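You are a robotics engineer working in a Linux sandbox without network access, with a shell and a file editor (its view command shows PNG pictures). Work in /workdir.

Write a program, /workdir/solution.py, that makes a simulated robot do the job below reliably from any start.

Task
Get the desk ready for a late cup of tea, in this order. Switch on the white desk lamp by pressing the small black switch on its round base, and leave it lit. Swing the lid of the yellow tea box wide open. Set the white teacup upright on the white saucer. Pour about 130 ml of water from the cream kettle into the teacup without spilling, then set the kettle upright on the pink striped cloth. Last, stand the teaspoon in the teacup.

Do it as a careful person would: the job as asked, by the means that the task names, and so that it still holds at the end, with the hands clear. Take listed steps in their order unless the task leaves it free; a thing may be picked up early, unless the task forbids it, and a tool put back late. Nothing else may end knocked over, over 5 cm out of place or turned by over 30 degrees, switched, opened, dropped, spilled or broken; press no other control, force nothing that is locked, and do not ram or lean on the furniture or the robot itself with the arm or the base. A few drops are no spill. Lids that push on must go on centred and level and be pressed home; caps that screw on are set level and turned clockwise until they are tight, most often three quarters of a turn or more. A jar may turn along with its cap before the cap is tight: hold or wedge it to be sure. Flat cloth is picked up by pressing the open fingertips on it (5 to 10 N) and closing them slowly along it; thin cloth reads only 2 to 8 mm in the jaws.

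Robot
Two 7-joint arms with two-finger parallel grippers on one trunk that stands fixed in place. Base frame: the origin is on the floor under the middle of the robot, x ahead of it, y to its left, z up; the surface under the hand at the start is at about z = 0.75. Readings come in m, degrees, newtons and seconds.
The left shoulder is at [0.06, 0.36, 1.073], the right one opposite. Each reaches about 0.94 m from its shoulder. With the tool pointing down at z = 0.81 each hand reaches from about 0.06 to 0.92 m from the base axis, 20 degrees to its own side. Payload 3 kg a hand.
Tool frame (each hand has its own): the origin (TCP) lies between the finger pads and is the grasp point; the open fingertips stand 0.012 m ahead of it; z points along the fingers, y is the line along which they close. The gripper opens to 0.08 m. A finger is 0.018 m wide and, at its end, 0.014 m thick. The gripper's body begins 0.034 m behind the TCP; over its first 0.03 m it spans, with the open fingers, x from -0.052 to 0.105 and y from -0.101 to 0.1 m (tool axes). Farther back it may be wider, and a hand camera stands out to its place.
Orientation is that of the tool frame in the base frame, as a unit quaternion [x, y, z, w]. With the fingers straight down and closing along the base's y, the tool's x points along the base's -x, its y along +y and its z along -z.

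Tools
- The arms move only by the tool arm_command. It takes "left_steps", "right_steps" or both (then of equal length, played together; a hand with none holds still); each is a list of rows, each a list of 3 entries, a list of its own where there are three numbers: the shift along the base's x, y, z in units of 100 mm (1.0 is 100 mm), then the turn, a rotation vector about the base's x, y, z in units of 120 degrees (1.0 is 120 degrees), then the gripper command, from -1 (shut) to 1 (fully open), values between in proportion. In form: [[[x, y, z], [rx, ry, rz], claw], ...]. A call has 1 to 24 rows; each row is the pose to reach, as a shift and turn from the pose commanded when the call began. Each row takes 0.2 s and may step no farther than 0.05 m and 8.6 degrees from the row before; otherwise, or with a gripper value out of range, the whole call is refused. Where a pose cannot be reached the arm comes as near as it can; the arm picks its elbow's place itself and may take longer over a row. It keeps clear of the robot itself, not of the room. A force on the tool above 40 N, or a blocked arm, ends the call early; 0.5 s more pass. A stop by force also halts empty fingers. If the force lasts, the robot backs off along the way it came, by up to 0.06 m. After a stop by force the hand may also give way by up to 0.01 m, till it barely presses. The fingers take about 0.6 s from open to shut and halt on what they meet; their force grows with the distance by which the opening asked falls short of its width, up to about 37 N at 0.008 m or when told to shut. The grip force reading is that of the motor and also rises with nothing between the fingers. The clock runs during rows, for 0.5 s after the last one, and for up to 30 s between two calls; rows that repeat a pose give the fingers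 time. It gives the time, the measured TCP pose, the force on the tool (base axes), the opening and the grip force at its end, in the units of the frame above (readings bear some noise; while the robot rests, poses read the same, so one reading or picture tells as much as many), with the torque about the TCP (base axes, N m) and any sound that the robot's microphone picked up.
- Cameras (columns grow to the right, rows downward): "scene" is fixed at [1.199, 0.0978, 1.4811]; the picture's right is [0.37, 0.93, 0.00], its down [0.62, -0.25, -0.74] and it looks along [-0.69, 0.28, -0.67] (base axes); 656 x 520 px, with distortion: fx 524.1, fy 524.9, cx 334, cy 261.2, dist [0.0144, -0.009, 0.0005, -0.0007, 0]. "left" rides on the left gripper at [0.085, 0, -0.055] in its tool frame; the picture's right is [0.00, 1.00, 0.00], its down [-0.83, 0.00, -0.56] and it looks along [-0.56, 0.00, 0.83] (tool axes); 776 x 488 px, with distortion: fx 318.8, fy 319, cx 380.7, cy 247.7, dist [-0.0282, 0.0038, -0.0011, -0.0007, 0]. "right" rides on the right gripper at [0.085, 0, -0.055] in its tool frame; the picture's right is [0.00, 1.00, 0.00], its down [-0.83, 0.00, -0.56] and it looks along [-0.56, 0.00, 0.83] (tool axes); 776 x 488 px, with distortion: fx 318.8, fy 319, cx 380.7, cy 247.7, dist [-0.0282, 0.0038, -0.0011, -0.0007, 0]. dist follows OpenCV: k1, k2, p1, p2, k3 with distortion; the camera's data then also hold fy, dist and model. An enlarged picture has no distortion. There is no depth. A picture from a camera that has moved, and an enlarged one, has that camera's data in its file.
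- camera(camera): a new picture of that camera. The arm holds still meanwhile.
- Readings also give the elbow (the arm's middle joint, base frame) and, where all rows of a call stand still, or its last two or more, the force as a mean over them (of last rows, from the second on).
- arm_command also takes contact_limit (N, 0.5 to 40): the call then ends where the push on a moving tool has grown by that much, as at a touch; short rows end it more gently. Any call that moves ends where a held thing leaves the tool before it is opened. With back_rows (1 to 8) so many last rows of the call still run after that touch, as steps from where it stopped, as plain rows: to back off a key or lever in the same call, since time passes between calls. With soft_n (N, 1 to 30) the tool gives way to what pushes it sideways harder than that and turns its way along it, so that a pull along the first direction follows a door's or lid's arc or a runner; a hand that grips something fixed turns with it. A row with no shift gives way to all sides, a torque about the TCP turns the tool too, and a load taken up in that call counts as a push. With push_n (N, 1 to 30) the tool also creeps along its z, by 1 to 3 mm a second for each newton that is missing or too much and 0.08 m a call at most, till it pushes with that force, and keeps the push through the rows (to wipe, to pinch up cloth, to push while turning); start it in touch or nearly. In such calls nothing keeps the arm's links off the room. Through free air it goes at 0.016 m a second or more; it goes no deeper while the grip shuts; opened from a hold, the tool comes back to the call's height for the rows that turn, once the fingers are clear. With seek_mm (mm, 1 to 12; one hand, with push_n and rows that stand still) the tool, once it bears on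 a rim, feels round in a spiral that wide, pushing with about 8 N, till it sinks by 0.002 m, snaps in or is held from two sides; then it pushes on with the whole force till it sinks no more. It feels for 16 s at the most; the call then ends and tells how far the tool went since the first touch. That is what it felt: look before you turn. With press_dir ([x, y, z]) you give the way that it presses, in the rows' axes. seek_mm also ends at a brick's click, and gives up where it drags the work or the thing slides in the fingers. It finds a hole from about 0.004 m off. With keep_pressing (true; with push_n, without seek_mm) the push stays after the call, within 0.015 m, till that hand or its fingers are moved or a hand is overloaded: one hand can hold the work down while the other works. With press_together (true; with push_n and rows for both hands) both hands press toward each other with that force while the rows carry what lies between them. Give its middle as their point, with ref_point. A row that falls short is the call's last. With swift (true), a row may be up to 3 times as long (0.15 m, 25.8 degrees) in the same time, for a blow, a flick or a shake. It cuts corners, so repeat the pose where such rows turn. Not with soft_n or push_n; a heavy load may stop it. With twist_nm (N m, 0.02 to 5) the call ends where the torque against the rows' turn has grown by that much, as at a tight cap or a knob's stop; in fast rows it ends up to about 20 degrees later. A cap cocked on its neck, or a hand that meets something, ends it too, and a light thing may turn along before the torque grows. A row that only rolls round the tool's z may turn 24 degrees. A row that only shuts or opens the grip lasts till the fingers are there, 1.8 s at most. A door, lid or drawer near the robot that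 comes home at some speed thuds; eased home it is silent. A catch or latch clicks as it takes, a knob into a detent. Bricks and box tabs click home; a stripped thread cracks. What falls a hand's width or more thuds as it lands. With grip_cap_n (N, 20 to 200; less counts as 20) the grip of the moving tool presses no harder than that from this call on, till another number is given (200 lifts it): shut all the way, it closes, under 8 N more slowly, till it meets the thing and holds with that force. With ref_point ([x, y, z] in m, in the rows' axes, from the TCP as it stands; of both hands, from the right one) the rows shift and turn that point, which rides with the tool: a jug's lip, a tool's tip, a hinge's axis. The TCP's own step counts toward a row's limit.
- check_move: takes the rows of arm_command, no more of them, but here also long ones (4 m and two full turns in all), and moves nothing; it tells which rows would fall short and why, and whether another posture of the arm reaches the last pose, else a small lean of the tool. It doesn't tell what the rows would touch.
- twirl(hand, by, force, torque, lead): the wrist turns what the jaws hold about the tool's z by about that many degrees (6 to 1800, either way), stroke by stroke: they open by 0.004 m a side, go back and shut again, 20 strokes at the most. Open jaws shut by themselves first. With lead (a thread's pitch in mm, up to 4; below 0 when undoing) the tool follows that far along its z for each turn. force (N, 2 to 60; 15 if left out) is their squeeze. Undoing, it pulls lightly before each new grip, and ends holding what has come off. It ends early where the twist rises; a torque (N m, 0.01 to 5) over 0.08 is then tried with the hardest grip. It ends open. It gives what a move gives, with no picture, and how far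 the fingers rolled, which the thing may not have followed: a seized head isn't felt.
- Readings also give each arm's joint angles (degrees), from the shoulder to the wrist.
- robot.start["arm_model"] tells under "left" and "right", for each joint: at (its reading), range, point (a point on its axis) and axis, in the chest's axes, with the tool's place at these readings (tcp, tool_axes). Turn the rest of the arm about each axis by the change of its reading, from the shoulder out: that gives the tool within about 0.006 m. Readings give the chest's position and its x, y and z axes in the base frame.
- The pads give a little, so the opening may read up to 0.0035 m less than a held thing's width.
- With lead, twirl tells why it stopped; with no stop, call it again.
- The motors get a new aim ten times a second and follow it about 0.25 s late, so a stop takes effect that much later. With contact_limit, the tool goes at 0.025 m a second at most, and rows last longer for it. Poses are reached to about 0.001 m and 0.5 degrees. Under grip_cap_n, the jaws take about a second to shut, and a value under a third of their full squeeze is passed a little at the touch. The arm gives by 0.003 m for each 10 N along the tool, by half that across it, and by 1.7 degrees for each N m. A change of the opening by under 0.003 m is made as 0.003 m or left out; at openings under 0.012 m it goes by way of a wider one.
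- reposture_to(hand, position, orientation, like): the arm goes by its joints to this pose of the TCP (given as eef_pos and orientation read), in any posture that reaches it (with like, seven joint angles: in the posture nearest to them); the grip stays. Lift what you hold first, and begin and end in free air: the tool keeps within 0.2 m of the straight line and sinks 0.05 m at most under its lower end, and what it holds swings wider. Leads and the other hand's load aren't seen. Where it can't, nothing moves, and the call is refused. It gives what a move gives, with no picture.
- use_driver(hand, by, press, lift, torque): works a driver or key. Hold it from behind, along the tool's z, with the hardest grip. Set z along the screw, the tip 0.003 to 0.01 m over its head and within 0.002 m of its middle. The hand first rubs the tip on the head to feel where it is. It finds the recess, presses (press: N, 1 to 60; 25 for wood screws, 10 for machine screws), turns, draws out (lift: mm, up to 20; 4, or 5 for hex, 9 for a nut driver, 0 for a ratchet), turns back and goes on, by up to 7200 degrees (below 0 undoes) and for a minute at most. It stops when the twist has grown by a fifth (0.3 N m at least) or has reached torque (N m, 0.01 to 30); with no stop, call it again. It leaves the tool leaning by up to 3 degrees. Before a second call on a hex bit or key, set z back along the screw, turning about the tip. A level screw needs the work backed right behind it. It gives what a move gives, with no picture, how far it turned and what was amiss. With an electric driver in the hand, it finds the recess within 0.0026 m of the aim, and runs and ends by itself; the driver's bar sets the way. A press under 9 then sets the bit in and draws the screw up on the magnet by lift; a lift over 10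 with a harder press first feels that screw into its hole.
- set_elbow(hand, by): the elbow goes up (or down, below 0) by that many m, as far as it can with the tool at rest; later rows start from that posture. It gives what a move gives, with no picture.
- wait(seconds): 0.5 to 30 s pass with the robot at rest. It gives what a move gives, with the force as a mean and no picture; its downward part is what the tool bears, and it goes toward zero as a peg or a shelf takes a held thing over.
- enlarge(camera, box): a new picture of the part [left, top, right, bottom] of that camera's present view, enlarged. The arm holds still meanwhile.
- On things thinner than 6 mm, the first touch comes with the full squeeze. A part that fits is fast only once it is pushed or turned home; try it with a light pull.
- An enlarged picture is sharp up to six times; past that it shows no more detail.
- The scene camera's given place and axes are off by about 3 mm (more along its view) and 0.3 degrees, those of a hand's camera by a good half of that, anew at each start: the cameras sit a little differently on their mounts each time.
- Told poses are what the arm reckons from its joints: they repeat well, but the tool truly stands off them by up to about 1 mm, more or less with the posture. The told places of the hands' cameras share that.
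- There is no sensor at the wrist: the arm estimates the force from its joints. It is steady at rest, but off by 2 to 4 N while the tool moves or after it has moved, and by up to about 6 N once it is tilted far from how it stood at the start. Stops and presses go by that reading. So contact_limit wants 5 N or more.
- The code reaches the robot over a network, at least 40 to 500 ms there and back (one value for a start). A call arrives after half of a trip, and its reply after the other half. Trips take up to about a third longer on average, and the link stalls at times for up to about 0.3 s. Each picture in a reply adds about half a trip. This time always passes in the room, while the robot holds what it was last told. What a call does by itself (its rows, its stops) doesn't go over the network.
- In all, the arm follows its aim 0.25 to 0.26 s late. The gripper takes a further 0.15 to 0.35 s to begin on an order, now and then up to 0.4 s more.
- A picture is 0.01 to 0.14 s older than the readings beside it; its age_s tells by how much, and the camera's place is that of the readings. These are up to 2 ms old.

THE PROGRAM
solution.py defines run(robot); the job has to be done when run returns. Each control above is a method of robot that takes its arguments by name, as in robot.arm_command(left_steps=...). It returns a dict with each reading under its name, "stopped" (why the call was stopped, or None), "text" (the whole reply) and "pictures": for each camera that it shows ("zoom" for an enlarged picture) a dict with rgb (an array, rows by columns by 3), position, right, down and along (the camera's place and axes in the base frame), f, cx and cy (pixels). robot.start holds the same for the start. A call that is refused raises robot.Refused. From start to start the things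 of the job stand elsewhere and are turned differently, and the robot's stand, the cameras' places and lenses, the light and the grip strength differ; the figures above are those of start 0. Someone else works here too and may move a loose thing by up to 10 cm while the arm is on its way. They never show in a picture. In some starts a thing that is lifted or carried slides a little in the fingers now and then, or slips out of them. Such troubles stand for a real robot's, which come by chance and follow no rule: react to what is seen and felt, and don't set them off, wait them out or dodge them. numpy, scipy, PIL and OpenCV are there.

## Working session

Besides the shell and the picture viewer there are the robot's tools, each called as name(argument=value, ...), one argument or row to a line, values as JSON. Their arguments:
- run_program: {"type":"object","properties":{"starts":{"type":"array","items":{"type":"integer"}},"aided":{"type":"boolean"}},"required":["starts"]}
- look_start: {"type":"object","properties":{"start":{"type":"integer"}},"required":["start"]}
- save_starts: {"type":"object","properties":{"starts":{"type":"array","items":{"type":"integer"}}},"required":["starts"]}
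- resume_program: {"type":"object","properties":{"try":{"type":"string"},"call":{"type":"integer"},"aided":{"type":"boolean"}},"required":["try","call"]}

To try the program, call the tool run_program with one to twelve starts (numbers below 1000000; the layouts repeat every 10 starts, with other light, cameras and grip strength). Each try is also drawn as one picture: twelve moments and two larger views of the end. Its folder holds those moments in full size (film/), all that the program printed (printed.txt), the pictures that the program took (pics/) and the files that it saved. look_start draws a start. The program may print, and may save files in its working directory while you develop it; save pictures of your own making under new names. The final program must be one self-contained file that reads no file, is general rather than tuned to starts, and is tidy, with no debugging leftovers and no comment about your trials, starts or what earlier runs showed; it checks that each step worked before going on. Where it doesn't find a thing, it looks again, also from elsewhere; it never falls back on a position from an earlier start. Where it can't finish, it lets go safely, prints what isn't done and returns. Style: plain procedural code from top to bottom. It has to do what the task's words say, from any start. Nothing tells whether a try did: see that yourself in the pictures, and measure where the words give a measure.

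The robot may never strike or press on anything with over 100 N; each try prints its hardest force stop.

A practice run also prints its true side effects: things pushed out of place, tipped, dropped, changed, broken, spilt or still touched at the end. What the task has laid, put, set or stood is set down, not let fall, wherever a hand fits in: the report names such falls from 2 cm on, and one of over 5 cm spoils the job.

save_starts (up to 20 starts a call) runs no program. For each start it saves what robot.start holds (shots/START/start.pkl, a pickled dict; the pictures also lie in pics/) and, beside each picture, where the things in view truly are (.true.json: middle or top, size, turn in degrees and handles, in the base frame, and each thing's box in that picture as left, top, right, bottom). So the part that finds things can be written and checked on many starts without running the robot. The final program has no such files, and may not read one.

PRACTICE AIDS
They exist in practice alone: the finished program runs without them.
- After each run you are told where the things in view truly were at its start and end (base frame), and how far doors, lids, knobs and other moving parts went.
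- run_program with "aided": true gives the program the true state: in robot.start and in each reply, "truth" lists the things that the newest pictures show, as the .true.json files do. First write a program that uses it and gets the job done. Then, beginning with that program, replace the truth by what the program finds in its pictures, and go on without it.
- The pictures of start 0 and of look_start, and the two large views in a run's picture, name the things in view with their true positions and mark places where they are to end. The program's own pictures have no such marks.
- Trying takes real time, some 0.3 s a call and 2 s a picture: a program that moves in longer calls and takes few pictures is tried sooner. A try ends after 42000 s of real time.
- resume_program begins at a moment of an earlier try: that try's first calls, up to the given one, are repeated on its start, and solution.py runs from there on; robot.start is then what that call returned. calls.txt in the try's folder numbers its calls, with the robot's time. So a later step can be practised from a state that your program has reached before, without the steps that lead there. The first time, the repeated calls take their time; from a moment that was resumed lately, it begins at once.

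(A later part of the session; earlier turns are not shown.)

View /workdir/view/a.png

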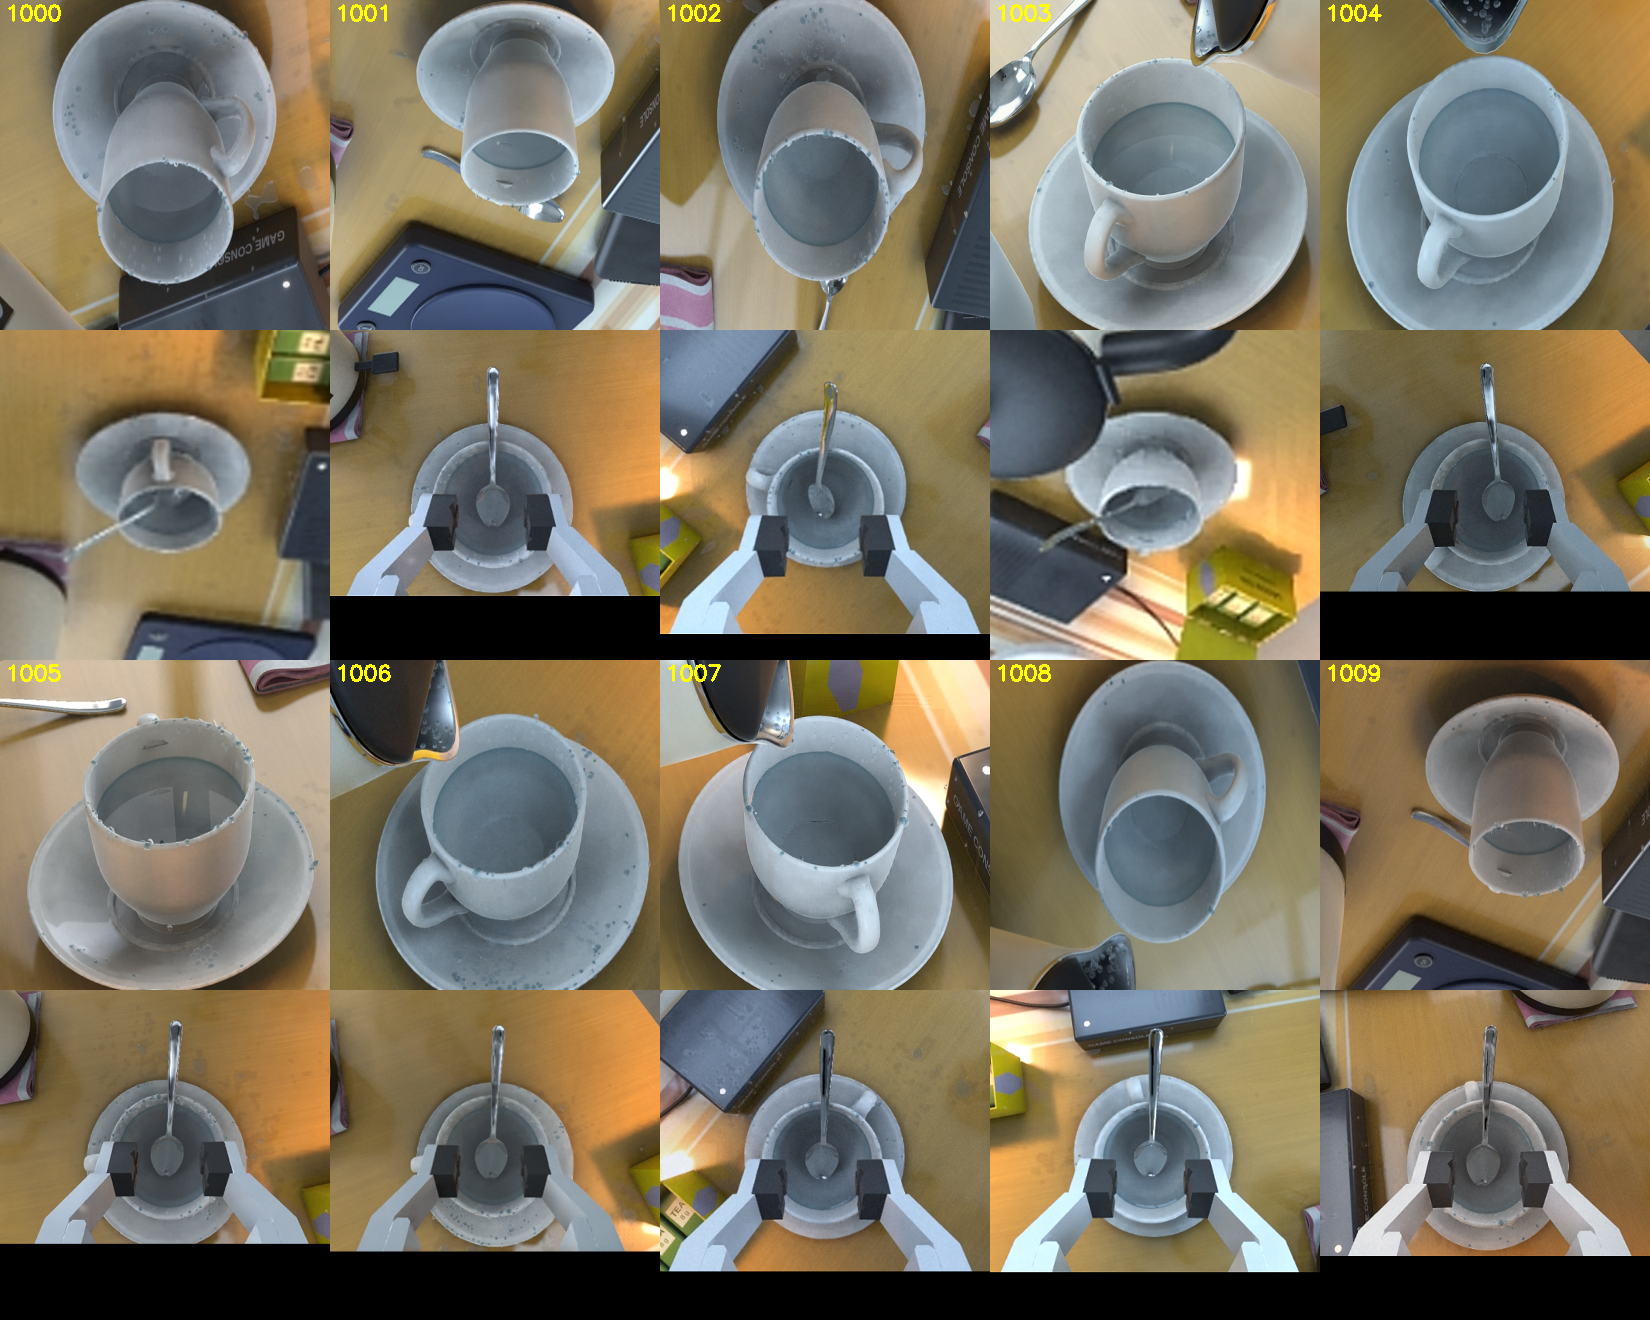

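run_program(
  starts=[20010,31421,42732,53143,64554,75965,86376,97787,108198,219509],
)

```text
start 20010: the program ran to its end; ended at 548 s after 245 calls; force stops 0; side effects: none; picture: runs/046_start20010/film.png
truly, at the start (base frame, m): desk lamp switch middle [0.749, 0.585, 0.772], slid to -0.0 (shut 0.0, open 0.002); tea box lid middle [0.544, 0.445, 0.8], turned to -0.0 degrees (shut 0.0, open 115.0); teacup middle [0.436, 0.391, 0.781], turned 140.0 degrees; saucer middle [0.608, 0.269, 0.76], turned -45.0 degrees; kettle middle [0.373, 0.168, 0.848], turned 121.0 degrees; dish cloth middle [0.643, 0.007, 0.753], its own corners [[0.535, 0.008, 0.751], [0.539, 0.003, 0.753], [0.542, 0.006, 0.754], [0.543, 0.011, 0.756]], 27% lying open; teaspoon middle [0.778, 0.176, 0.757], turned 59.0 degrees; kettle lid middle [0.387, 0.144, 0.949], turned to -0.0 degrees (shut 0.0, open 82.0); tea box middle [0.544, 0.446, 0.774], turned -45.0 degrees; kettle switch middle [0.444, 0.238, 0.772], turned to -0.0 degrees (shut 0.0, open 14.0); desk lamp middle [0.686, 0.644, 0.978], turned -100.0 degrees
truly, at the end (base frame, m): desk lamp switch middle [0.749, 0.585, 0.772], slid to -0.0 (shut 0.0, open 0.002); tea box lid middle [0.58, 0.482, 0.83], turned to 106.4 degrees (shut 0.0, open 115.0); teacup middle [0.6, 0.275, 0.787], turned 137.0 degrees; saucer middle [0.608, 0.269, 0.76], turned -45.0 degrees; kettle middle [0.651, -0.031, 0.852], turned -76.0 degrees; dish cloth middle [0.643, 0.01, 0.752], its own corners [[0.535, 0.009, 0.751], [0.539, 0.003, 0.753], [0.541, 0.007, 0.755], [0.542, 0.012, 0.757]], 27% lying open; teaspoon middle [0.594, 0.239, 0.811], turned 58.0 degrees
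truly, parts that move: desk lamp switch slides from 0 (shut) to 2 (open) mm: -0 at the start, -0 to 1.5 on the way, -0 at the end; tea box lid turns from 0 (shut) to 115 (open) degrees: -0 at the start, -0 to 106.4 on the way, 106.4 at the end; kettle lid turns from 0 (shut) to 82 (open) degrees: -0 at the start, -0 to -0 on the way, -0 at the end; kettle switch turns from 0 (shut) to 14 (open) degrees: -0 at the start, -0 to -0 on the way, 0 at the end; left desk drawer slides from 0 (shut) to 320 (open) mm: 0 at the start, 0 to 0 on the way, 0 at the end; scale power key slides from 0 (shut) to 2 (open) mm: -0 at the start, -0 to -0 on the way, -0 at the end; scale tare key slides from 0 (shut) to 2 (open) mm: -0 at the start, -0 to -0 on the way, -0 at the end; exercise book cover turns from 180 (shut) to 0 (open) degrees: 0 at the start, 0 to 0 on the way, 0 at the end
The desk is ready; the cup holds about 125 ml.

start 31421: the program ran to its end; ended at 440 s after 236 calls; force stops 0; side effects: none; picture: runs/046_start31421/film.png
truly, at the start (base frame, m): desk lamp switch middle [0.893, -0.216, 0.772], slid to -0.0 (shut 0.0, open 0.002); tea box lid middle [0.649, -0.17, 0.8], turned to -0.0 degrees (shut 0.0, open 115.0); teacup middle [0.412, -0.163, 0.781], turned -86.0 degrees; saucer middle [0.57, -0.34, 0.76], turned -90.0 degrees; kettle middle [0.359, -0.367, 0.848], turned 177.0 degrees; dish cloth middle [0.41, -0.55, 0.753], its own corners [[0.334, -0.473, 0.751], [0.333, -0.48, 0.753], [0.337, -0.479, 0.754], [0.341, -0.476, 0.756]], 27% lying open; teaspoon middle [0.616, -0.496, 0.757], turned -8.0 degrees; kettle lid middle [0.387, -0.369, 0.949], turned to -0.0 degrees (shut 0.0, open 82.0); scale power key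 middle [0.588, -0.604, 0.766], slid to -0.0 (shut 0.0, open 0.002); kettle switch middle [0.34, -0.27, 0.772], turned to -0.0 degrees (shut 0.0, open 14.0); scale tare key middle [0.573, -0.715, 0.766], slid to -0.0 (shut 0.0, open 0.002)
truly, at the end (base frame, m): desk lamp switch middle [0.893, -0.216, 0.772], slid to -0.0 (shut 0.0, open 0.002); tea box lid middle [0.697, -0.17, 0.829], turned to 113.5 degrees (shut 0.0, open 115.0); teacup middle [0.572, -0.35, 0.787], turned -84.0 degrees; saucer middle [0.57, -0.34, 0.76], turned -90.0 degrees; kettle middle [0.386, -0.535, 0.852], turned 146.0 degrees; dish cloth middle [0.41, -0.55, 0.752], its own corners [[0.335, -0.473, 0.751], [0.334, -0.48, 0.753], [0.338, -0.479, 0.755], [0.342, -0.477, 0.758]], 27% lying open; teaspoon middle [0.543, -0.321, 0.811], turned -21.0 degrees; kettle lid middle [0.409, -0.552, 0.953], turned to -0.0 degrees (shut 0.0, open 82.0)
truly, parts that move: desk lamp switch slides from 0 (shut) to 2 (open) mm: -0 at the start, -0 to 1.5 on the way, -0 at the end; tea box lid turns from 0 (shut) to 115 (open) degrees: -0 at the start, -0 to 113.5 on the way, 113.5 at the end; kettle lid turns from 0 (shut) to 82 (open) degrees: -0 at the start, -0 to -0 on the way, -0 at the end; scale power key slides from 0 (shut) to 2 (open) mm: -0 at the start, -0 to -0 on the way, -0 at the end; kettle switch turns from 0 (shut) to 14 (open) degrees: -0 at the start, -0 to -0 on the way, 0 at the end; scale tare key slides from 0 (shut) to 2 (open) mm: -0 at the start, -0 to -0 on the way, -0 at the end
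The desk is ready; the cup holds about 129 ml.

start 42732: the program ran to its end; ended at 416 s after 224 calls; force stops 0; side effects: none; picture: runs/046_start42732/film.png
truly, at the start (base frame, m): desk lamp switch middle [0.893, -0.166, 0.772], slid to -0.0 (shut 0.0, open 0.002); tea box lid middle [0.649, -0.12, 0.8], turned to -0.0 degrees (shut 0.0, open 115.0); teacup middle [0.485, -0.103, 0.781], turned 21.0 degrees; saucer middle [0.57, -0.29, 0.76], turned -90.0 degrees; kettle middle [0.391, -0.29, 0.848], turned 0.0 degrees; dish cloth middle [0.41, -0.5, 0.753], its own corners [[0.334, -0.423, 0.751], [0.333, -0.43, 0.753], [0.337, -0.429, 0.754], [0.341, -0.426, 0.756]], 27% lying open; teaspoon middle [0.6, -0.44, 0.757], turned 90.0 degrees; kettle lid middle [0.363, -0.289, 0.949], turned to -0.0 degrees (shut 0.0, open 82.0); kettle switch middle [0.415, -0.387, 0.772], turned to -0.0 degrees (shut 0.0, open 14.0); scale power key middle [0.588, -0.554, 0.766], slid to -0.0 (shut 0.0, open 0.002); scale tare key middle [0.573, -0.665, 0.766], slid to -0.0 (shut 0.0, open 0.002); tea box middle [0.65, -0.12, 0.774], turned -90.0 degrees; desk scale middle [0.656, -0.62, 0.759], turned -98.0 degrees; game console middle [0.74, -0.31, 0.767], turned -90.0 degrees
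truly, at the end (base frame, m): desk lamp switch middle [0.893, -0.166, 0.772], slid to -0.0 (shut 0.0, open 0.002); tea box lid middle [0.702, -0.12, 0.83], turned to 106.6 degrees (shut 0.0, open 115.0); teacup middle [0.583, -0.285, 0.787], turned 24.0 degrees; saucer middle [0.57, -0.29, 0.76], turned -90.0 degrees; kettle middle [0.396, -0.527, 0.852], turned -126.0 degrees; dish cloth middle [0.411, -0.498, 0.752], its own corners [[0.335, -0.422, 0.751], [0.334, -0.428, 0.753], [0.338, -0.428, 0.755], [0.342, -0.425, 0.757]], 27% lying open; teaspoon middle [0.562, -0.321, 0.811], turned 81.0 degrees; kettle lid middle [0.413, -0.506, 0.953], turned to -0.0 degrees (shut 0.0, open 82.0)
truly, parts that move: desk lamp switch slides from 0 (shut) to 2 (open) mm: -0 at the start, -0 to 1.8 on the way, -0 at the end; tea box lid turns from 0 (shut) to 115 (open) degrees: -0 at the start, -0 to 106.6 on the way, 106.6 at the end; kettle lid turns from 0 (shut) to 82 (open) degrees: -0 at the start, -0 to -0 on the way, -0 at the end; kettle switch turns from 0 (shut) to 14 (open) degrees: -0 at the start, -0 to -0 on the way, 0 at the end; scale power key slides from 0 (shut) to 2 (open) mm: -0 at the start, -0 to -0 on the way, -0 at the end; scale tare key slides from 0 (shut) to 2 (open) mm: -0 at the start, -0 to -0 on the way, -0 at the end
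The desk is ready; the cup holds about 133 ml.

start 53143: the program ran to its end; ended at 475 s after 241 calls; force stops 0; side effects: none; picture: runs/046_start53143/film.png
truly, at the start (base frame, m): desk lamp switch middle [0.943, -0.216, 0.772], slid to -0.0 (shut 0.0, open 0.002); tea box lid middle [0.699, -0.17, 0.8], turned to -0.0 degrees (shut 0.0, open 115.0); teacup middle [0.333, -0.147, 0.781], turned 69.0 degrees; saucer middle [0.62, -0.34, 0.76], turned -90.0 degrees; kettle middle [0.441, -0.34, 0.848], turned 0.0 degrees; dish cloth middle [0.46, -0.55, 0.753], its own corners [[0.384, -0.473, 0.751], [0.383, -0.48, 0.753], [0.387, -0.479, 0.754], [0.391, -0.476, 0.756]], 27% lying open; teaspoon middle [0.618, -0.494, 0.757], turned 32.0 degrees; kettle lid middle [0.413, -0.339, 0.949], turned to -0.0 degrees (shut 0.0, open 82.0); kettle switch middle [0.465, -0.437, 0.772], turned to -0.0 degrees (shut 0.0, open 14.0); tea box middle [0.7, -0.17, 0.774], turned -90.0 degrees; scale power key middle [0.638, -0.604, 0.766], slid to -0.0 (shut 0.0, open 0.002); scale tare key middle [0.623, -0.715, 0.766], slid to -0.0 (shut 0.0, open 0.002)
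truly, at the end (base frame, m): desk lamp switch middle [0.943, -0.216, 0.772], slid to -0.0 (shut 0.0, open 0.002); tea box lid middle [0.748, -0.17, 0.829], turned to 112.8 degrees (shut 0.0, open 115.0); teacup middle [0.63, -0.335, 0.787], turned 29.0 degrees; saucer middle [0.62, -0.34, 0.76], turned -90.0 degrees; kettle middle [0.429, -0.555, 0.852], turned 178.0 degrees; dish cloth middle [0.453, -0.55, 0.752], its own corners [[0.379, -0.471, 0.751], [0.378, -0.478, 0.753], [0.382, -0.477, 0.755], [0.386, -0.475, 0.757]], 27% lying open; teaspoon middle [0.638, -0.368, 0.811], turned 124.0 degrees; kettle lid middle [0.457, -0.557, 0.953], turned to -0.0 degrees (shut 0.0, open 82.0)
truly, parts that move: desk lamp switch slides from 0 (shut) to 2 (open) mm: -0 at the start, -0 to 2 on the way, -0 at the end; tea box lid turns from 0 (shut) to 115 (open) degrees: -0 at the start, -0 to 112.8 on the way, 112.8 at the end; kettle lid turns from 0 (shut) to 82 (open) degrees: -0 at the start, -0 to -0 on the way, -0 at the end; kettle switch turns from 0 (shut) to 14 (open) degrees: -0 at the start, -0 to -0 on the way, 0 at the end; scale power key slides from 0 (shut) to 2 (open) mm: -0 at the start, -0 to -0 on the way, -0 at the end; scale tare key slides from 0 (shut) to 2 (open) mm: -0 at the start, -0 to -0 on the way, -0 at the end; left desk drawer slides from 0 (shut) to 320 (open) mm: 0 at the start, 0 to 0 on the way, 0 at the end
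The desk is ready; the cup holds about 121 ml.

start 64554: the program ran to its end; ended at 506 s after 235 calls; force stops 0; side effects: none; picture: runs/046_start64554/film.png
truly, at the start (base frame, m): desk lamp switch middle [0.893, -0.166, 0.772], slid to -0.0 (shut 0.0, open 0.002); tea box lid middle [0.649, -0.12, 0.8], turned to -0.0 degrees (shut 0.0, open 115.0); teacup middle [0.362, -0.096, 0.781], turned -161.0 degrees; saucer middle [0.57, -0.29, 0.76], turned -90.0 degrees; kettle middle [0.345, -0.289, 0.848], turned 21.0 degrees; dish cloth middle [0.41, -0.5, 0.753], its own corners [[0.334, -0.423, 0.751], [0.333, -0.43, 0.753], [0.337, -0.429, 0.754], [0.341, -0.426, 0.756]], 27% lying open; teaspoon middle [0.615, -0.468, 0.757], turned 6.0 degrees; kettle lid middle [0.319, -0.298, 0.949], turned to -0.0 degrees (shut 0.0, open 82.0); kettle switch middle [0.402, -0.37, 0.772], turned to -0.0 degrees (shut 0.0, open 14.0); tea box middle [0.65, -0.12, 0.774], turned -90.0 degrees; scale power key middle [0.588, -0.554, 0.766], slid to -0.0 (shut 0.0, open 0.002)
truly, at the end (base frame, m): desk lamp switch middle [0.893, -0.166, 0.772], slid to -0.0 (shut 0.0, open 0.002); tea box lid middle [0.698, -0.12, 0.829], turned to 111.6 degrees (shut 0.0, open 115.0); teacup middle [0.577, -0.297, 0.787], turned -78.0 degrees; saucer middle [0.57, -0.29, 0.76], turned -90.0 degrees; kettle middle [0.385, -0.481, 0.852], turned 143.0 degrees; dish cloth middle [0.41, -0.499, 0.752], its own corners [[0.333, -0.424, 0.751], [0.332, -0.43, 0.753], [0.337, -0.43, 0.755], [0.34, -0.427, 0.758]], 27% lying open; teaspoon middle [0.547, -0.265, 0.812], turned -21.0 degrees; kettle lid middle [0.408, -0.499, 0.953], turned to -0.0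 degrees (shut 0.0, open 82.0)
truly, parts that move: desk lamp switch slides from 0 (shut) to 2 (open) mm: -0 at the start, -0 to 1.6 on the way, -0 at the end; tea box lid turns from 0 (shut) to 115 (open) degrees: -0 at the start, -0 to 111.6 on the way, 111.6 at the end; kettle lid turns from 0 (shut) to 82 (open) degrees: -0 at the start, -0 to -0 on the way, -0 at the end; kettle switch turns from 0 (shut) to 14 (open) degrees: -0 at the start, -0 to -0 on the way, 0 at the end; scale power key slides from 0 (shut) to 2 (open) mm: -0 at the start, -0 to -0 on the way, -0 at the end; scale tare key slides from 0 (shut) to 2 (open) mm: -0 at the start, -0 to -0 on the way, -0 at the end
The desk is ready; the cup holds about 132 ml.

start 75965: the program ran to its end; ended at 478 s after 227 calls; force stops 0; side effects: none; picture: runs/046_start75965/film.png
truly, at the start (base frame, m): desk lamp switch middle [0.749, 0.585, 0.772], slid to -0.0 (shut 0.0, open 0.002); tea box lid middle [0.544, 0.445, 0.8], turned to -0.0 degrees (shut 0.0, open 115.0); teacup middle [0.319, 0.197, 0.781], turned -134.0 degrees; saucer middle [0.608, 0.269, 0.76], turned -45.0 degrees; kettle middle [0.482, 0.142, 0.848], turned 45.0 degrees; dish cloth middle [0.643, 0.007, 0.753], its own corners [[0.535, 0.008, 0.751], [0.539, 0.002, 0.753], [0.542, 0.006, 0.754], [0.543, 0.011, 0.756]], 27% lying open; teaspoon middle [0.768, 0.191, 0.757], turned 35.0 degrees; kettle lid middle [0.462, 0.123, 0.949], turned to -0.0 degrees (shut 0.0, open 82.0); tea box middle [0.544, 0.445, 0.774], turned -45.0 degrees; kettle switch middle [0.567, 0.091, 0.772], turned to -0.0 degrees (shut 0.0, open 14.0)
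truly, at the end (base frame, m): desk lamp switch middle [0.749, 0.585, 0.772], slid to -0.0 (shut 0.0, open 0.002); tea box lid middle [0.58, 0.481, 0.829], turned to 113.4 degrees (shut 0.0, open 115.0); teacup middle [0.602, 0.28, 0.787], turned 139.0 degrees; saucer middle [0.608, 0.269, 0.76], turned -45.0 degrees; kettle middle [0.617, 0.015, 0.852], turned 160.0 degrees; dish cloth middle [0.643, 0.01, 0.752], its own corners [[0.535, 0.01, 0.751], [0.539, 0.005, 0.753], [0.542, 0.008, 0.755], [0.543, 0.013, 0.757]], 26% lying open; teaspoon middle [0.585, 0.255, 0.81], turned 33.0 degrees
truly, parts that move: desk lamp switch slides from 0 (shut) to 2 (open) mm: -0 at the start, -0 to 1.8 on the way, -0 at the end; tea box lid turns from 0 (shut) to 115 (open) degrees: -0 at the start, -0 to 113.4 on the way, 113.4 at the end; kettle lid turns from 0 (shut) to 82 (open) degrees: -0 at the start, -0 to -0 on the way, -0 at the end; kettle switch turns from 0 (shut) to 14 (open) degrees: -0 at the start, -0 to -0 on the way, 0 at the end; left desk drawer slides from 0 (shut) to 320 (open) mm: 0 at the start, 0 to 0 on the way, 0 at the end; scale power key slides from 0 (shut) to 2 (open) mm: -0 at the start, -0 to -0 on the way, -0 at the end; scale tare key slides from 0 (shut) to 2 (open) mm: -0 at the start, -0 to -0 on the way, -0 at the end
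The desk is ready; the cup holds about 132 ml.

start 86376: the program ran to its end; ended at 475 s after 233 calls; force stops 0; side effects: none; picture: runs/046_start86376/film.png
truly, at the start (base frame, m): desk lamp switch middle [0.893, -0.166, 0.772], slid to -0.0 (shut 0.0, open 0.002); tea box lid middle [0.649, -0.12, 0.8], turned to -0.0 degrees (shut 0.0, open 115.0); teacup middle [0.452, -0.094, 0.781], turned -145.0 degrees; saucer middle [0.57, -0.29, 0.76], turned -90.0 degrees; kettle middle [0.391, -0.29, 0.848], turned 0.0 degrees; dish cloth middle [0.41, -0.5, 0.753], its own corners [[0.334, -0.423, 0.751], [0.333, -0.43, 0.753], [0.337, -0.429, 0.754], [0.341, -0.426, 0.756]], 27% lying open; teaspoon middle [0.615, -0.45, 0.757], turned -21.0 degrees; kettle lid middle [0.363, -0.289, 0.949], turned to -0.0 degrees (shut 0.0, open 82.0); kettle switch middle [0.415, -0.387, 0.772], turned to -0.0 degrees (shut 0.0, open 14.0); scale power key middle [0.588, -0.554, 0.766], slid to -0.0 (shut 0.0, open 0.002); tea box middle [0.65, -0.12, 0.774], turned -90.0 degrees
truly, at the end (base frame, m): desk lamp switch middle [0.893, -0.166, 0.772], slid to -0.0 (shut 0.0, open 0.002); tea box lid middle [0.7, -0.12, 0.829], turned to 111.2 degrees (shut 0.0, open 115.0); teacup middle [0.563, -0.3, 0.787], turned -111.0 degrees; saucer middle [0.57, -0.29, 0.76], turned -90.0 degrees; kettle middle [0.389, -0.527, 0.852], turned -133.0 degrees; dish cloth middle [0.411, -0.497, 0.752], its own corners [[0.336, -0.42, 0.751], [0.335, -0.427, 0.753], [0.339, -0.426, 0.754], [0.343, -0.423, 0.757]], 27% lying open; teaspoon middle [0.539, -0.276, 0.811], turned -26.0 degrees; kettle lid middle [0.409, -0.508, 0.953], turned to -0.0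 degrees (shut 0.0, open 82.0)
truly, parts that move: desk lamp switch slides from 0 (shut) to 2 (open) mm: -0 at the start, -0 to 2 on the way, -0 at the end; tea box lid turns from 0 (shut) to 115 (open) degrees: -0 at the start, -0 to 111.2 on the way, 111.2 at the end; kettle lid turns from 0 (shut) to 82 (open) degrees: -0 at the start, -0 to -0 on the way, -0 at the end; kettle switch turns from 0 (shut) to 14 (open) degrees: -0 at the start, -0 to -0 on the way, 0 at the end; scale power key slides from 0 (shut) to 2 (open) mm: -0 at the start, -0 to -0 on the way, -0 at the end; scale tare key slides from 0 (shut) to 2 (open) mm: -0 at the start, -0 to -0 on the way, -0 at the end
The desk is ready; the cup holds about 124 ml.

start 97787: the program ran to its end; ended at 474 s after 247 calls; force stops 0; side effects: none; picture: runs/046_start97787/film.png
truly, at the start (base frame, m): desk lamp switch middle [0.893, -0.166, 0.772], slid to -0.0 (shut 0.0, open 0.002); tea box lid middle [0.649, -0.12, 0.8], turned to -0.0 degrees (shut 0.0, open 115.0); teacup middle [0.382, -0.112, 0.781], turned -133.0 degrees; saucer middle [0.593, -0.262, 0.76], turned -180.0 degrees; kettle middle [0.323, -0.332, 0.848], turned 179.0 degrees; dish cloth middle [0.41, -0.5, 0.753], its own corners [[0.334, -0.423, 0.751], [0.333, -0.43, 0.753], [0.337, -0.429, 0.754], [0.341, -0.426, 0.756]], 27% lying open; teaspoon middle [0.568, -0.475, 0.757], turned 168.0 degrees; kettle lid middle [0.351, -0.332, 0.949], turned to -0.0 degrees (shut 0.0, open 82.0); tea box middle [0.65, -0.12, 0.774], turned -90.0 degrees; kettle switch middle [0.3, -0.235, 0.772], turned to -0.0 degrees (shut 0.0, open 14.0); scale power key middle [0.588, -0.554, 0.766], slid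 to -0.0 (shut 0.0, open 0.002); desk lamp middle [0.89, -0.081, 0.978], turned -145.0 degrees; scale tare key middle [0.573, -0.665, 0.766], slid to -0.0 (shut 0.0, open 0.002)
truly, at the end (base frame, m): desk lamp switch middle [0.893, -0.166, 0.772], slid to -0.0 (shut 0.0, open 0.002); tea box lid middle [0.698, -0.12, 0.829], turned to 112.0 degrees (shut 0.0, open 115.0); teacup middle [0.598, -0.277, 0.787], turned -93.0 degrees; saucer middle [0.593, -0.262, 0.76], turned -180.0 degrees; kettle middle [0.389, -0.48, 0.852], turned 142.0 degrees; dish cloth middle [0.409, -0.5, 0.752], its own corners [[0.332, -0.425, 0.751], [0.332, -0.431, 0.753], [0.336, -0.431, 0.755], [0.34, -0.428, 0.758]], 27% lying open; teaspoon middle [0.623, -0.284, 0.811], turned 144.0 degrees; kettle lid middle [0.411, -0.498, 0.953], turned to -0.0 degrees (shut 0.0, open 82.0)
truly, parts that move: desk lamp switch slides from 0 (shut) to 2 (open) mm: -0 at the start, -0 to 2 on the way, -0 at the end; tea box lid turns from 0 (shut) to 115 (open) degrees: -0 at the start, -0 to 112 on the way, 112 at the end; kettle lid turns from 0 (shut) to 82 (open) degrees: -0 at the start, -0 to -0 on the way, -0 at the end; kettle switch turns from 0 (shut) to 14 (open) degrees: -0 at the start, -0 to -0 on the way, 0 at the end; scale power key slides from 0 (shut) to 2 (open) mm: -0 at the start, -0 to -0 on the way, -0 at the end; scale tare key slides from 0 (shut) to 2 (open) mm: -0 at the start, -0 to -0 on the way, -0 at the end
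The desk is ready; the cup holds about 130 ml.

start 108198: the program ran to its end; ended at 466 s after 215 calls; force stops 0; side effects: none; picture: runs/046_start108198/film.png
truly, at the start (base frame, m): desk lamp switch middle [0.893, -0.117, 0.772], slid to -0.0 (shut 0.0, open 0.002); tea box lid middle [0.649, -0.07, 0.8], turned to -0.0 degrees (shut 0.0, open 115.0); teacup middle [0.516, -0.038, 0.781], turned 2.0 degrees; saucer middle [0.57, -0.24, 0.76], turned -90.0 degrees; kettle middle [0.338, -0.106, 0.848], turned 80.0 degrees; dish cloth middle [0.41, -0.45, 0.753], its own corners [[0.334, -0.373, 0.751], [0.333, -0.38, 0.753], [0.337, -0.379, 0.754], [0.341, -0.376, 0.756]], 27% lying open; teaspoon middle [0.604, -0.439, 0.757], turned 170.0 degrees; kettle lid middle [0.333, -0.134, 0.949], turned to -0.0 degrees (shut 0.0, open 82.0); kettle switch middle [0.438, -0.099, 0.772], turned to -0.0 degrees (shut 0.0, open 14.0); tea box middle [0.65, -0.07, 0.774], turned -90.0 degrees; scale power key middle [0.588, -0.504, 0.766], slid to -0.0 (shut 0.0, open 0.002); game console middle [0.74, -0.26, 0.767], turned -90.0 degrees; wallet middle [0.775, -0.4, 0.759], turned -78.0 degrees; scale tare key middle [0.572, -0.615, 0.766], slid to -0.0 (shut 0.0, open 0.002); desk scale middle [0.655, -0.57, 0.759], turned -98.0 degrees
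truly, at the end (base frame, m): desk lamp switch middle [0.893, -0.117, 0.772], slid to -0.0 (shut 0.0, open 0.002); tea box lid middle [0.701, -0.071, 0.83], turned to 107.2 degrees (shut 0.0, open 115.0); teacup middle [0.583, -0.24, 0.787], turned 4.0 degrees; saucer middle [0.57, -0.24, 0.76], turned -90.0 degrees; kettle middle [0.387, -0.431, 0.852], turned 142.0 degrees; dish cloth middle [0.408, -0.448, 0.752], its own corners [[0.331, -0.373, 0.751], [0.33, -0.379, 0.753], [0.334, -0.379, 0.755], [0.338, -0.376, 0.758]], 26% lying open; teaspoon middle [0.599, -0.256, 0.811], turned 150.0 degrees
truly, parts that move: desk lamp switch slides from 0 (shut) to 2 (open) mm: -0 at the start, -0 to 2 on the way, -0 at the end; tea box lid turns from 0 (shut) to 115 (open) degrees: -0 at the start, -0 to 107.2 on the way, 107.2 at the end; kettle lid turns from 0 (shut) to 82 (open) degrees: -0 at the start, -0 to -0 on the way, -0 at the end; kettle switch turns from 0 (shut) to 14 (open) degrees: -0 at the start, -0 to -0 on the way, 0 at the end; scale power key slides from 0 (shut) to 2 (open) mm: -0 at the start, -0 to -0 on the way, -0 at the end; scale tare key slides from 0 (shut) to 2 (open) mm: -0 at the start, -0 to -0 on the way, -0 at the end
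The desk is ready; the cup holds about 138 ml.

start 219509: the program ran to its end; ended at 495 s after 243 calls; force stops 0; side effects: none; picture: runs/046_start219509/film.png
truly, at the start (base frame, m): desk lamp switch middle [0.893, -0.166, 0.772], slid to -0.0 (shut 0.0, open 0.002); tea box lid middle [0.649, -0.12, 0.8], turned to -0.0 degrees (shut 0.0, open 115.0); teacup middle [0.39, -0.129, 0.781], turned -96.0 degrees; saucer middle [0.57, -0.29, 0.76], turned -90.0 degrees; kettle middle [0.391, -0.29, 0.848], turned 0.0 degrees; dish cloth middle [0.41, -0.5, 0.753], its own corners [[0.334, -0.423, 0.751], [0.333, -0.43, 0.753], [0.337, -0.429, 0.754], [0.341, -0.426, 0.756]], 27% lying open; teaspoon middle [0.59, -0.411, 0.757], turned -5.0 degrees; kettle lid middle [0.363, -0.289, 0.949], turned to -0.0 degrees (shut 0.0, open 82.0); kettle switch middle [0.415, -0.387, 0.772], turned to -0.0 degrees (shut 0.0, open 14.0); scale power key middle [0.588, -0.554, 0.766], slid to -0.0 (shut 0.0, open 0.002); game console middle [0.74, -0.31, 0.767], turned -90.0 degrees; tea box middle [0.65, -0.12, 0.774], turned -90.0 degrees; scale tare key middle [0.573, -0.665, 0.766], slid to -0.0 (shut 0.0, open 0.002); desk scale middle [0.656, -0.62, 0.759], turned -98.0 degrees; wallet middle [0.775, -0.45, 0.759], turned -78.0 degrees
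truly, at the end (base frame, m): desk lamp switch middle [0.893, -0.166, 0.772], slid to -0.0 (shut 0.0, open 0.002); tea box lid middle [0.698, -0.12, 0.829], turned to 110.8 degrees (shut 0.0, open 115.0); teacup middle [0.572, -0.303, 0.787], turned -92.0 degrees; saucer middle [0.57, -0.29, 0.76], turned -90.0 degrees; kettle middle [0.392, -0.527, 0.852], turned -129.0 degrees; dish cloth middle [0.412, -0.497, 0.752], its own corners [[0.335, -0.421, 0.751], [0.334, -0.428, 0.753], [0.339, -0.427, 0.755], [0.343, -0.424, 0.757]], 26% lying open; teaspoon middle [0.566, -0.322, 0.811], turned 73.0 degrees; kettle lid middle [0.41, -0.507, 0.953], turned to -0.0 degrees (shut 0.0, open 82.0)
truly, parts that move: desk lamp switch slides from 0 (shut) to 2 (open) mm: -0 at the start, -0 to 2 on the way, -0 at the end; tea box lid turns from 0 (shut) to 115 (open) degrees: -0 at the start, -0 to 110.8 on the way, 110.8 at the end; kettle lid turns from 0 (shut) to 82 (open) degrees: -0 at the start, -0 to -0 on the way, -0 at the end; kettle switch turns from 0 (shut) to 14 (open) degrees: -0 at the start, -0 to -0 on the way, 0 at the end; scale power key slides from 0 (shut) to 2 (open) mm: -0 at the start, -0 to -0 on the way, -0 at the end; scale tare key slides from 0 (shut) to 2 (open) mm: -0 at the start, -0 to -0 on the way, -0 at the end
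The desk is ready; the cup holds about 131 ml.
```

```bash
cd /workdir; cmp solution.py dev/old/final_a.py && echo same; ls -d runs/046*; ls runs/046_start20010 runs/046_start20010/film; ls runs/046_start20010/pics | tail -8
```

```text
same
runs/046_start108198
runs/046_start20010
runs/046_start219509
runs/046_start31421
runs/046_start42732
runs/046_start53143
runs/046_start64554
runs/046_start75965
runs/046_start86376
runs/046_start97787
runs/046_start20010:
calls.txt
film
film.png
pics
printed.txt
solution.py

runs/046_start20010/film:
00_0s.png
01_61s.png
02_85s.png
03_117s.png
04_156s.png
05_190s.png
06_235s.png
07_267s.png
08_343s.png
09_409s.png
10_493s.png
11_548s.png
269_left.json
269_left.png
272_scene.json
272_scene.png
273_left.json
273_left.png
274_right.json
274_right.png
```

```bash
cd /workdir; python3 - <<'E'
import glob
from PIL import Image, ImageDraw
ds=sorted(glob.glob('runs/046_start*'))
for k,part in enumerate([ds[:4],ds[4:8],ds[8:]]):
    W,H=984,780
    rows=(len(part)+1)//2
    m=Image.new('RGB',(2*W,rows*H))
    for i,d in enumerate(part):
        f=sorted(glob.glob(d+'/pics/*_scene.png'))[-1]
        im=Image.open(f).convert('RGB').resize((W,H),Image.LANCZOS)
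        ImageDraw.Draw(im).text((8,8),f,fill=(255,0,0))
        m.paste(im,((i%2)*W,(i//2)*H))
    m.save(f'/tmp/end046_{k}.png')
E
for d in runs/046_start*; do echo "== $d"; tail -n 6 $d/printed.txt; done
```

```text
== runs/046_start108198
The desk is ready; the cup holds about 138 ml.
== runs/046_start20010
The desk is ready; the cup holds about 125 ml.
== runs/046_start219509
The desk is ready; the cup holds about 131 ml.
== runs/046_start31421
The desk is ready; the cup holds about 129 ml.
== runs/046_start42732
The desk is ready; the cup holds about 133 ml.
== runs/046_start53143
The desk is ready; the cup holds about 121 ml.
== runs/046_start64554
The desk is ready; the cup holds about 132 ml.
== runs/046_start75965
The desk is ready; the cup holds about 132 ml.
== runs/046_start86376
The desk is ready; the cup holds about 124 ml.
== runs/046_start97787
The desk is ready; the cup holds about 130 ml.
```

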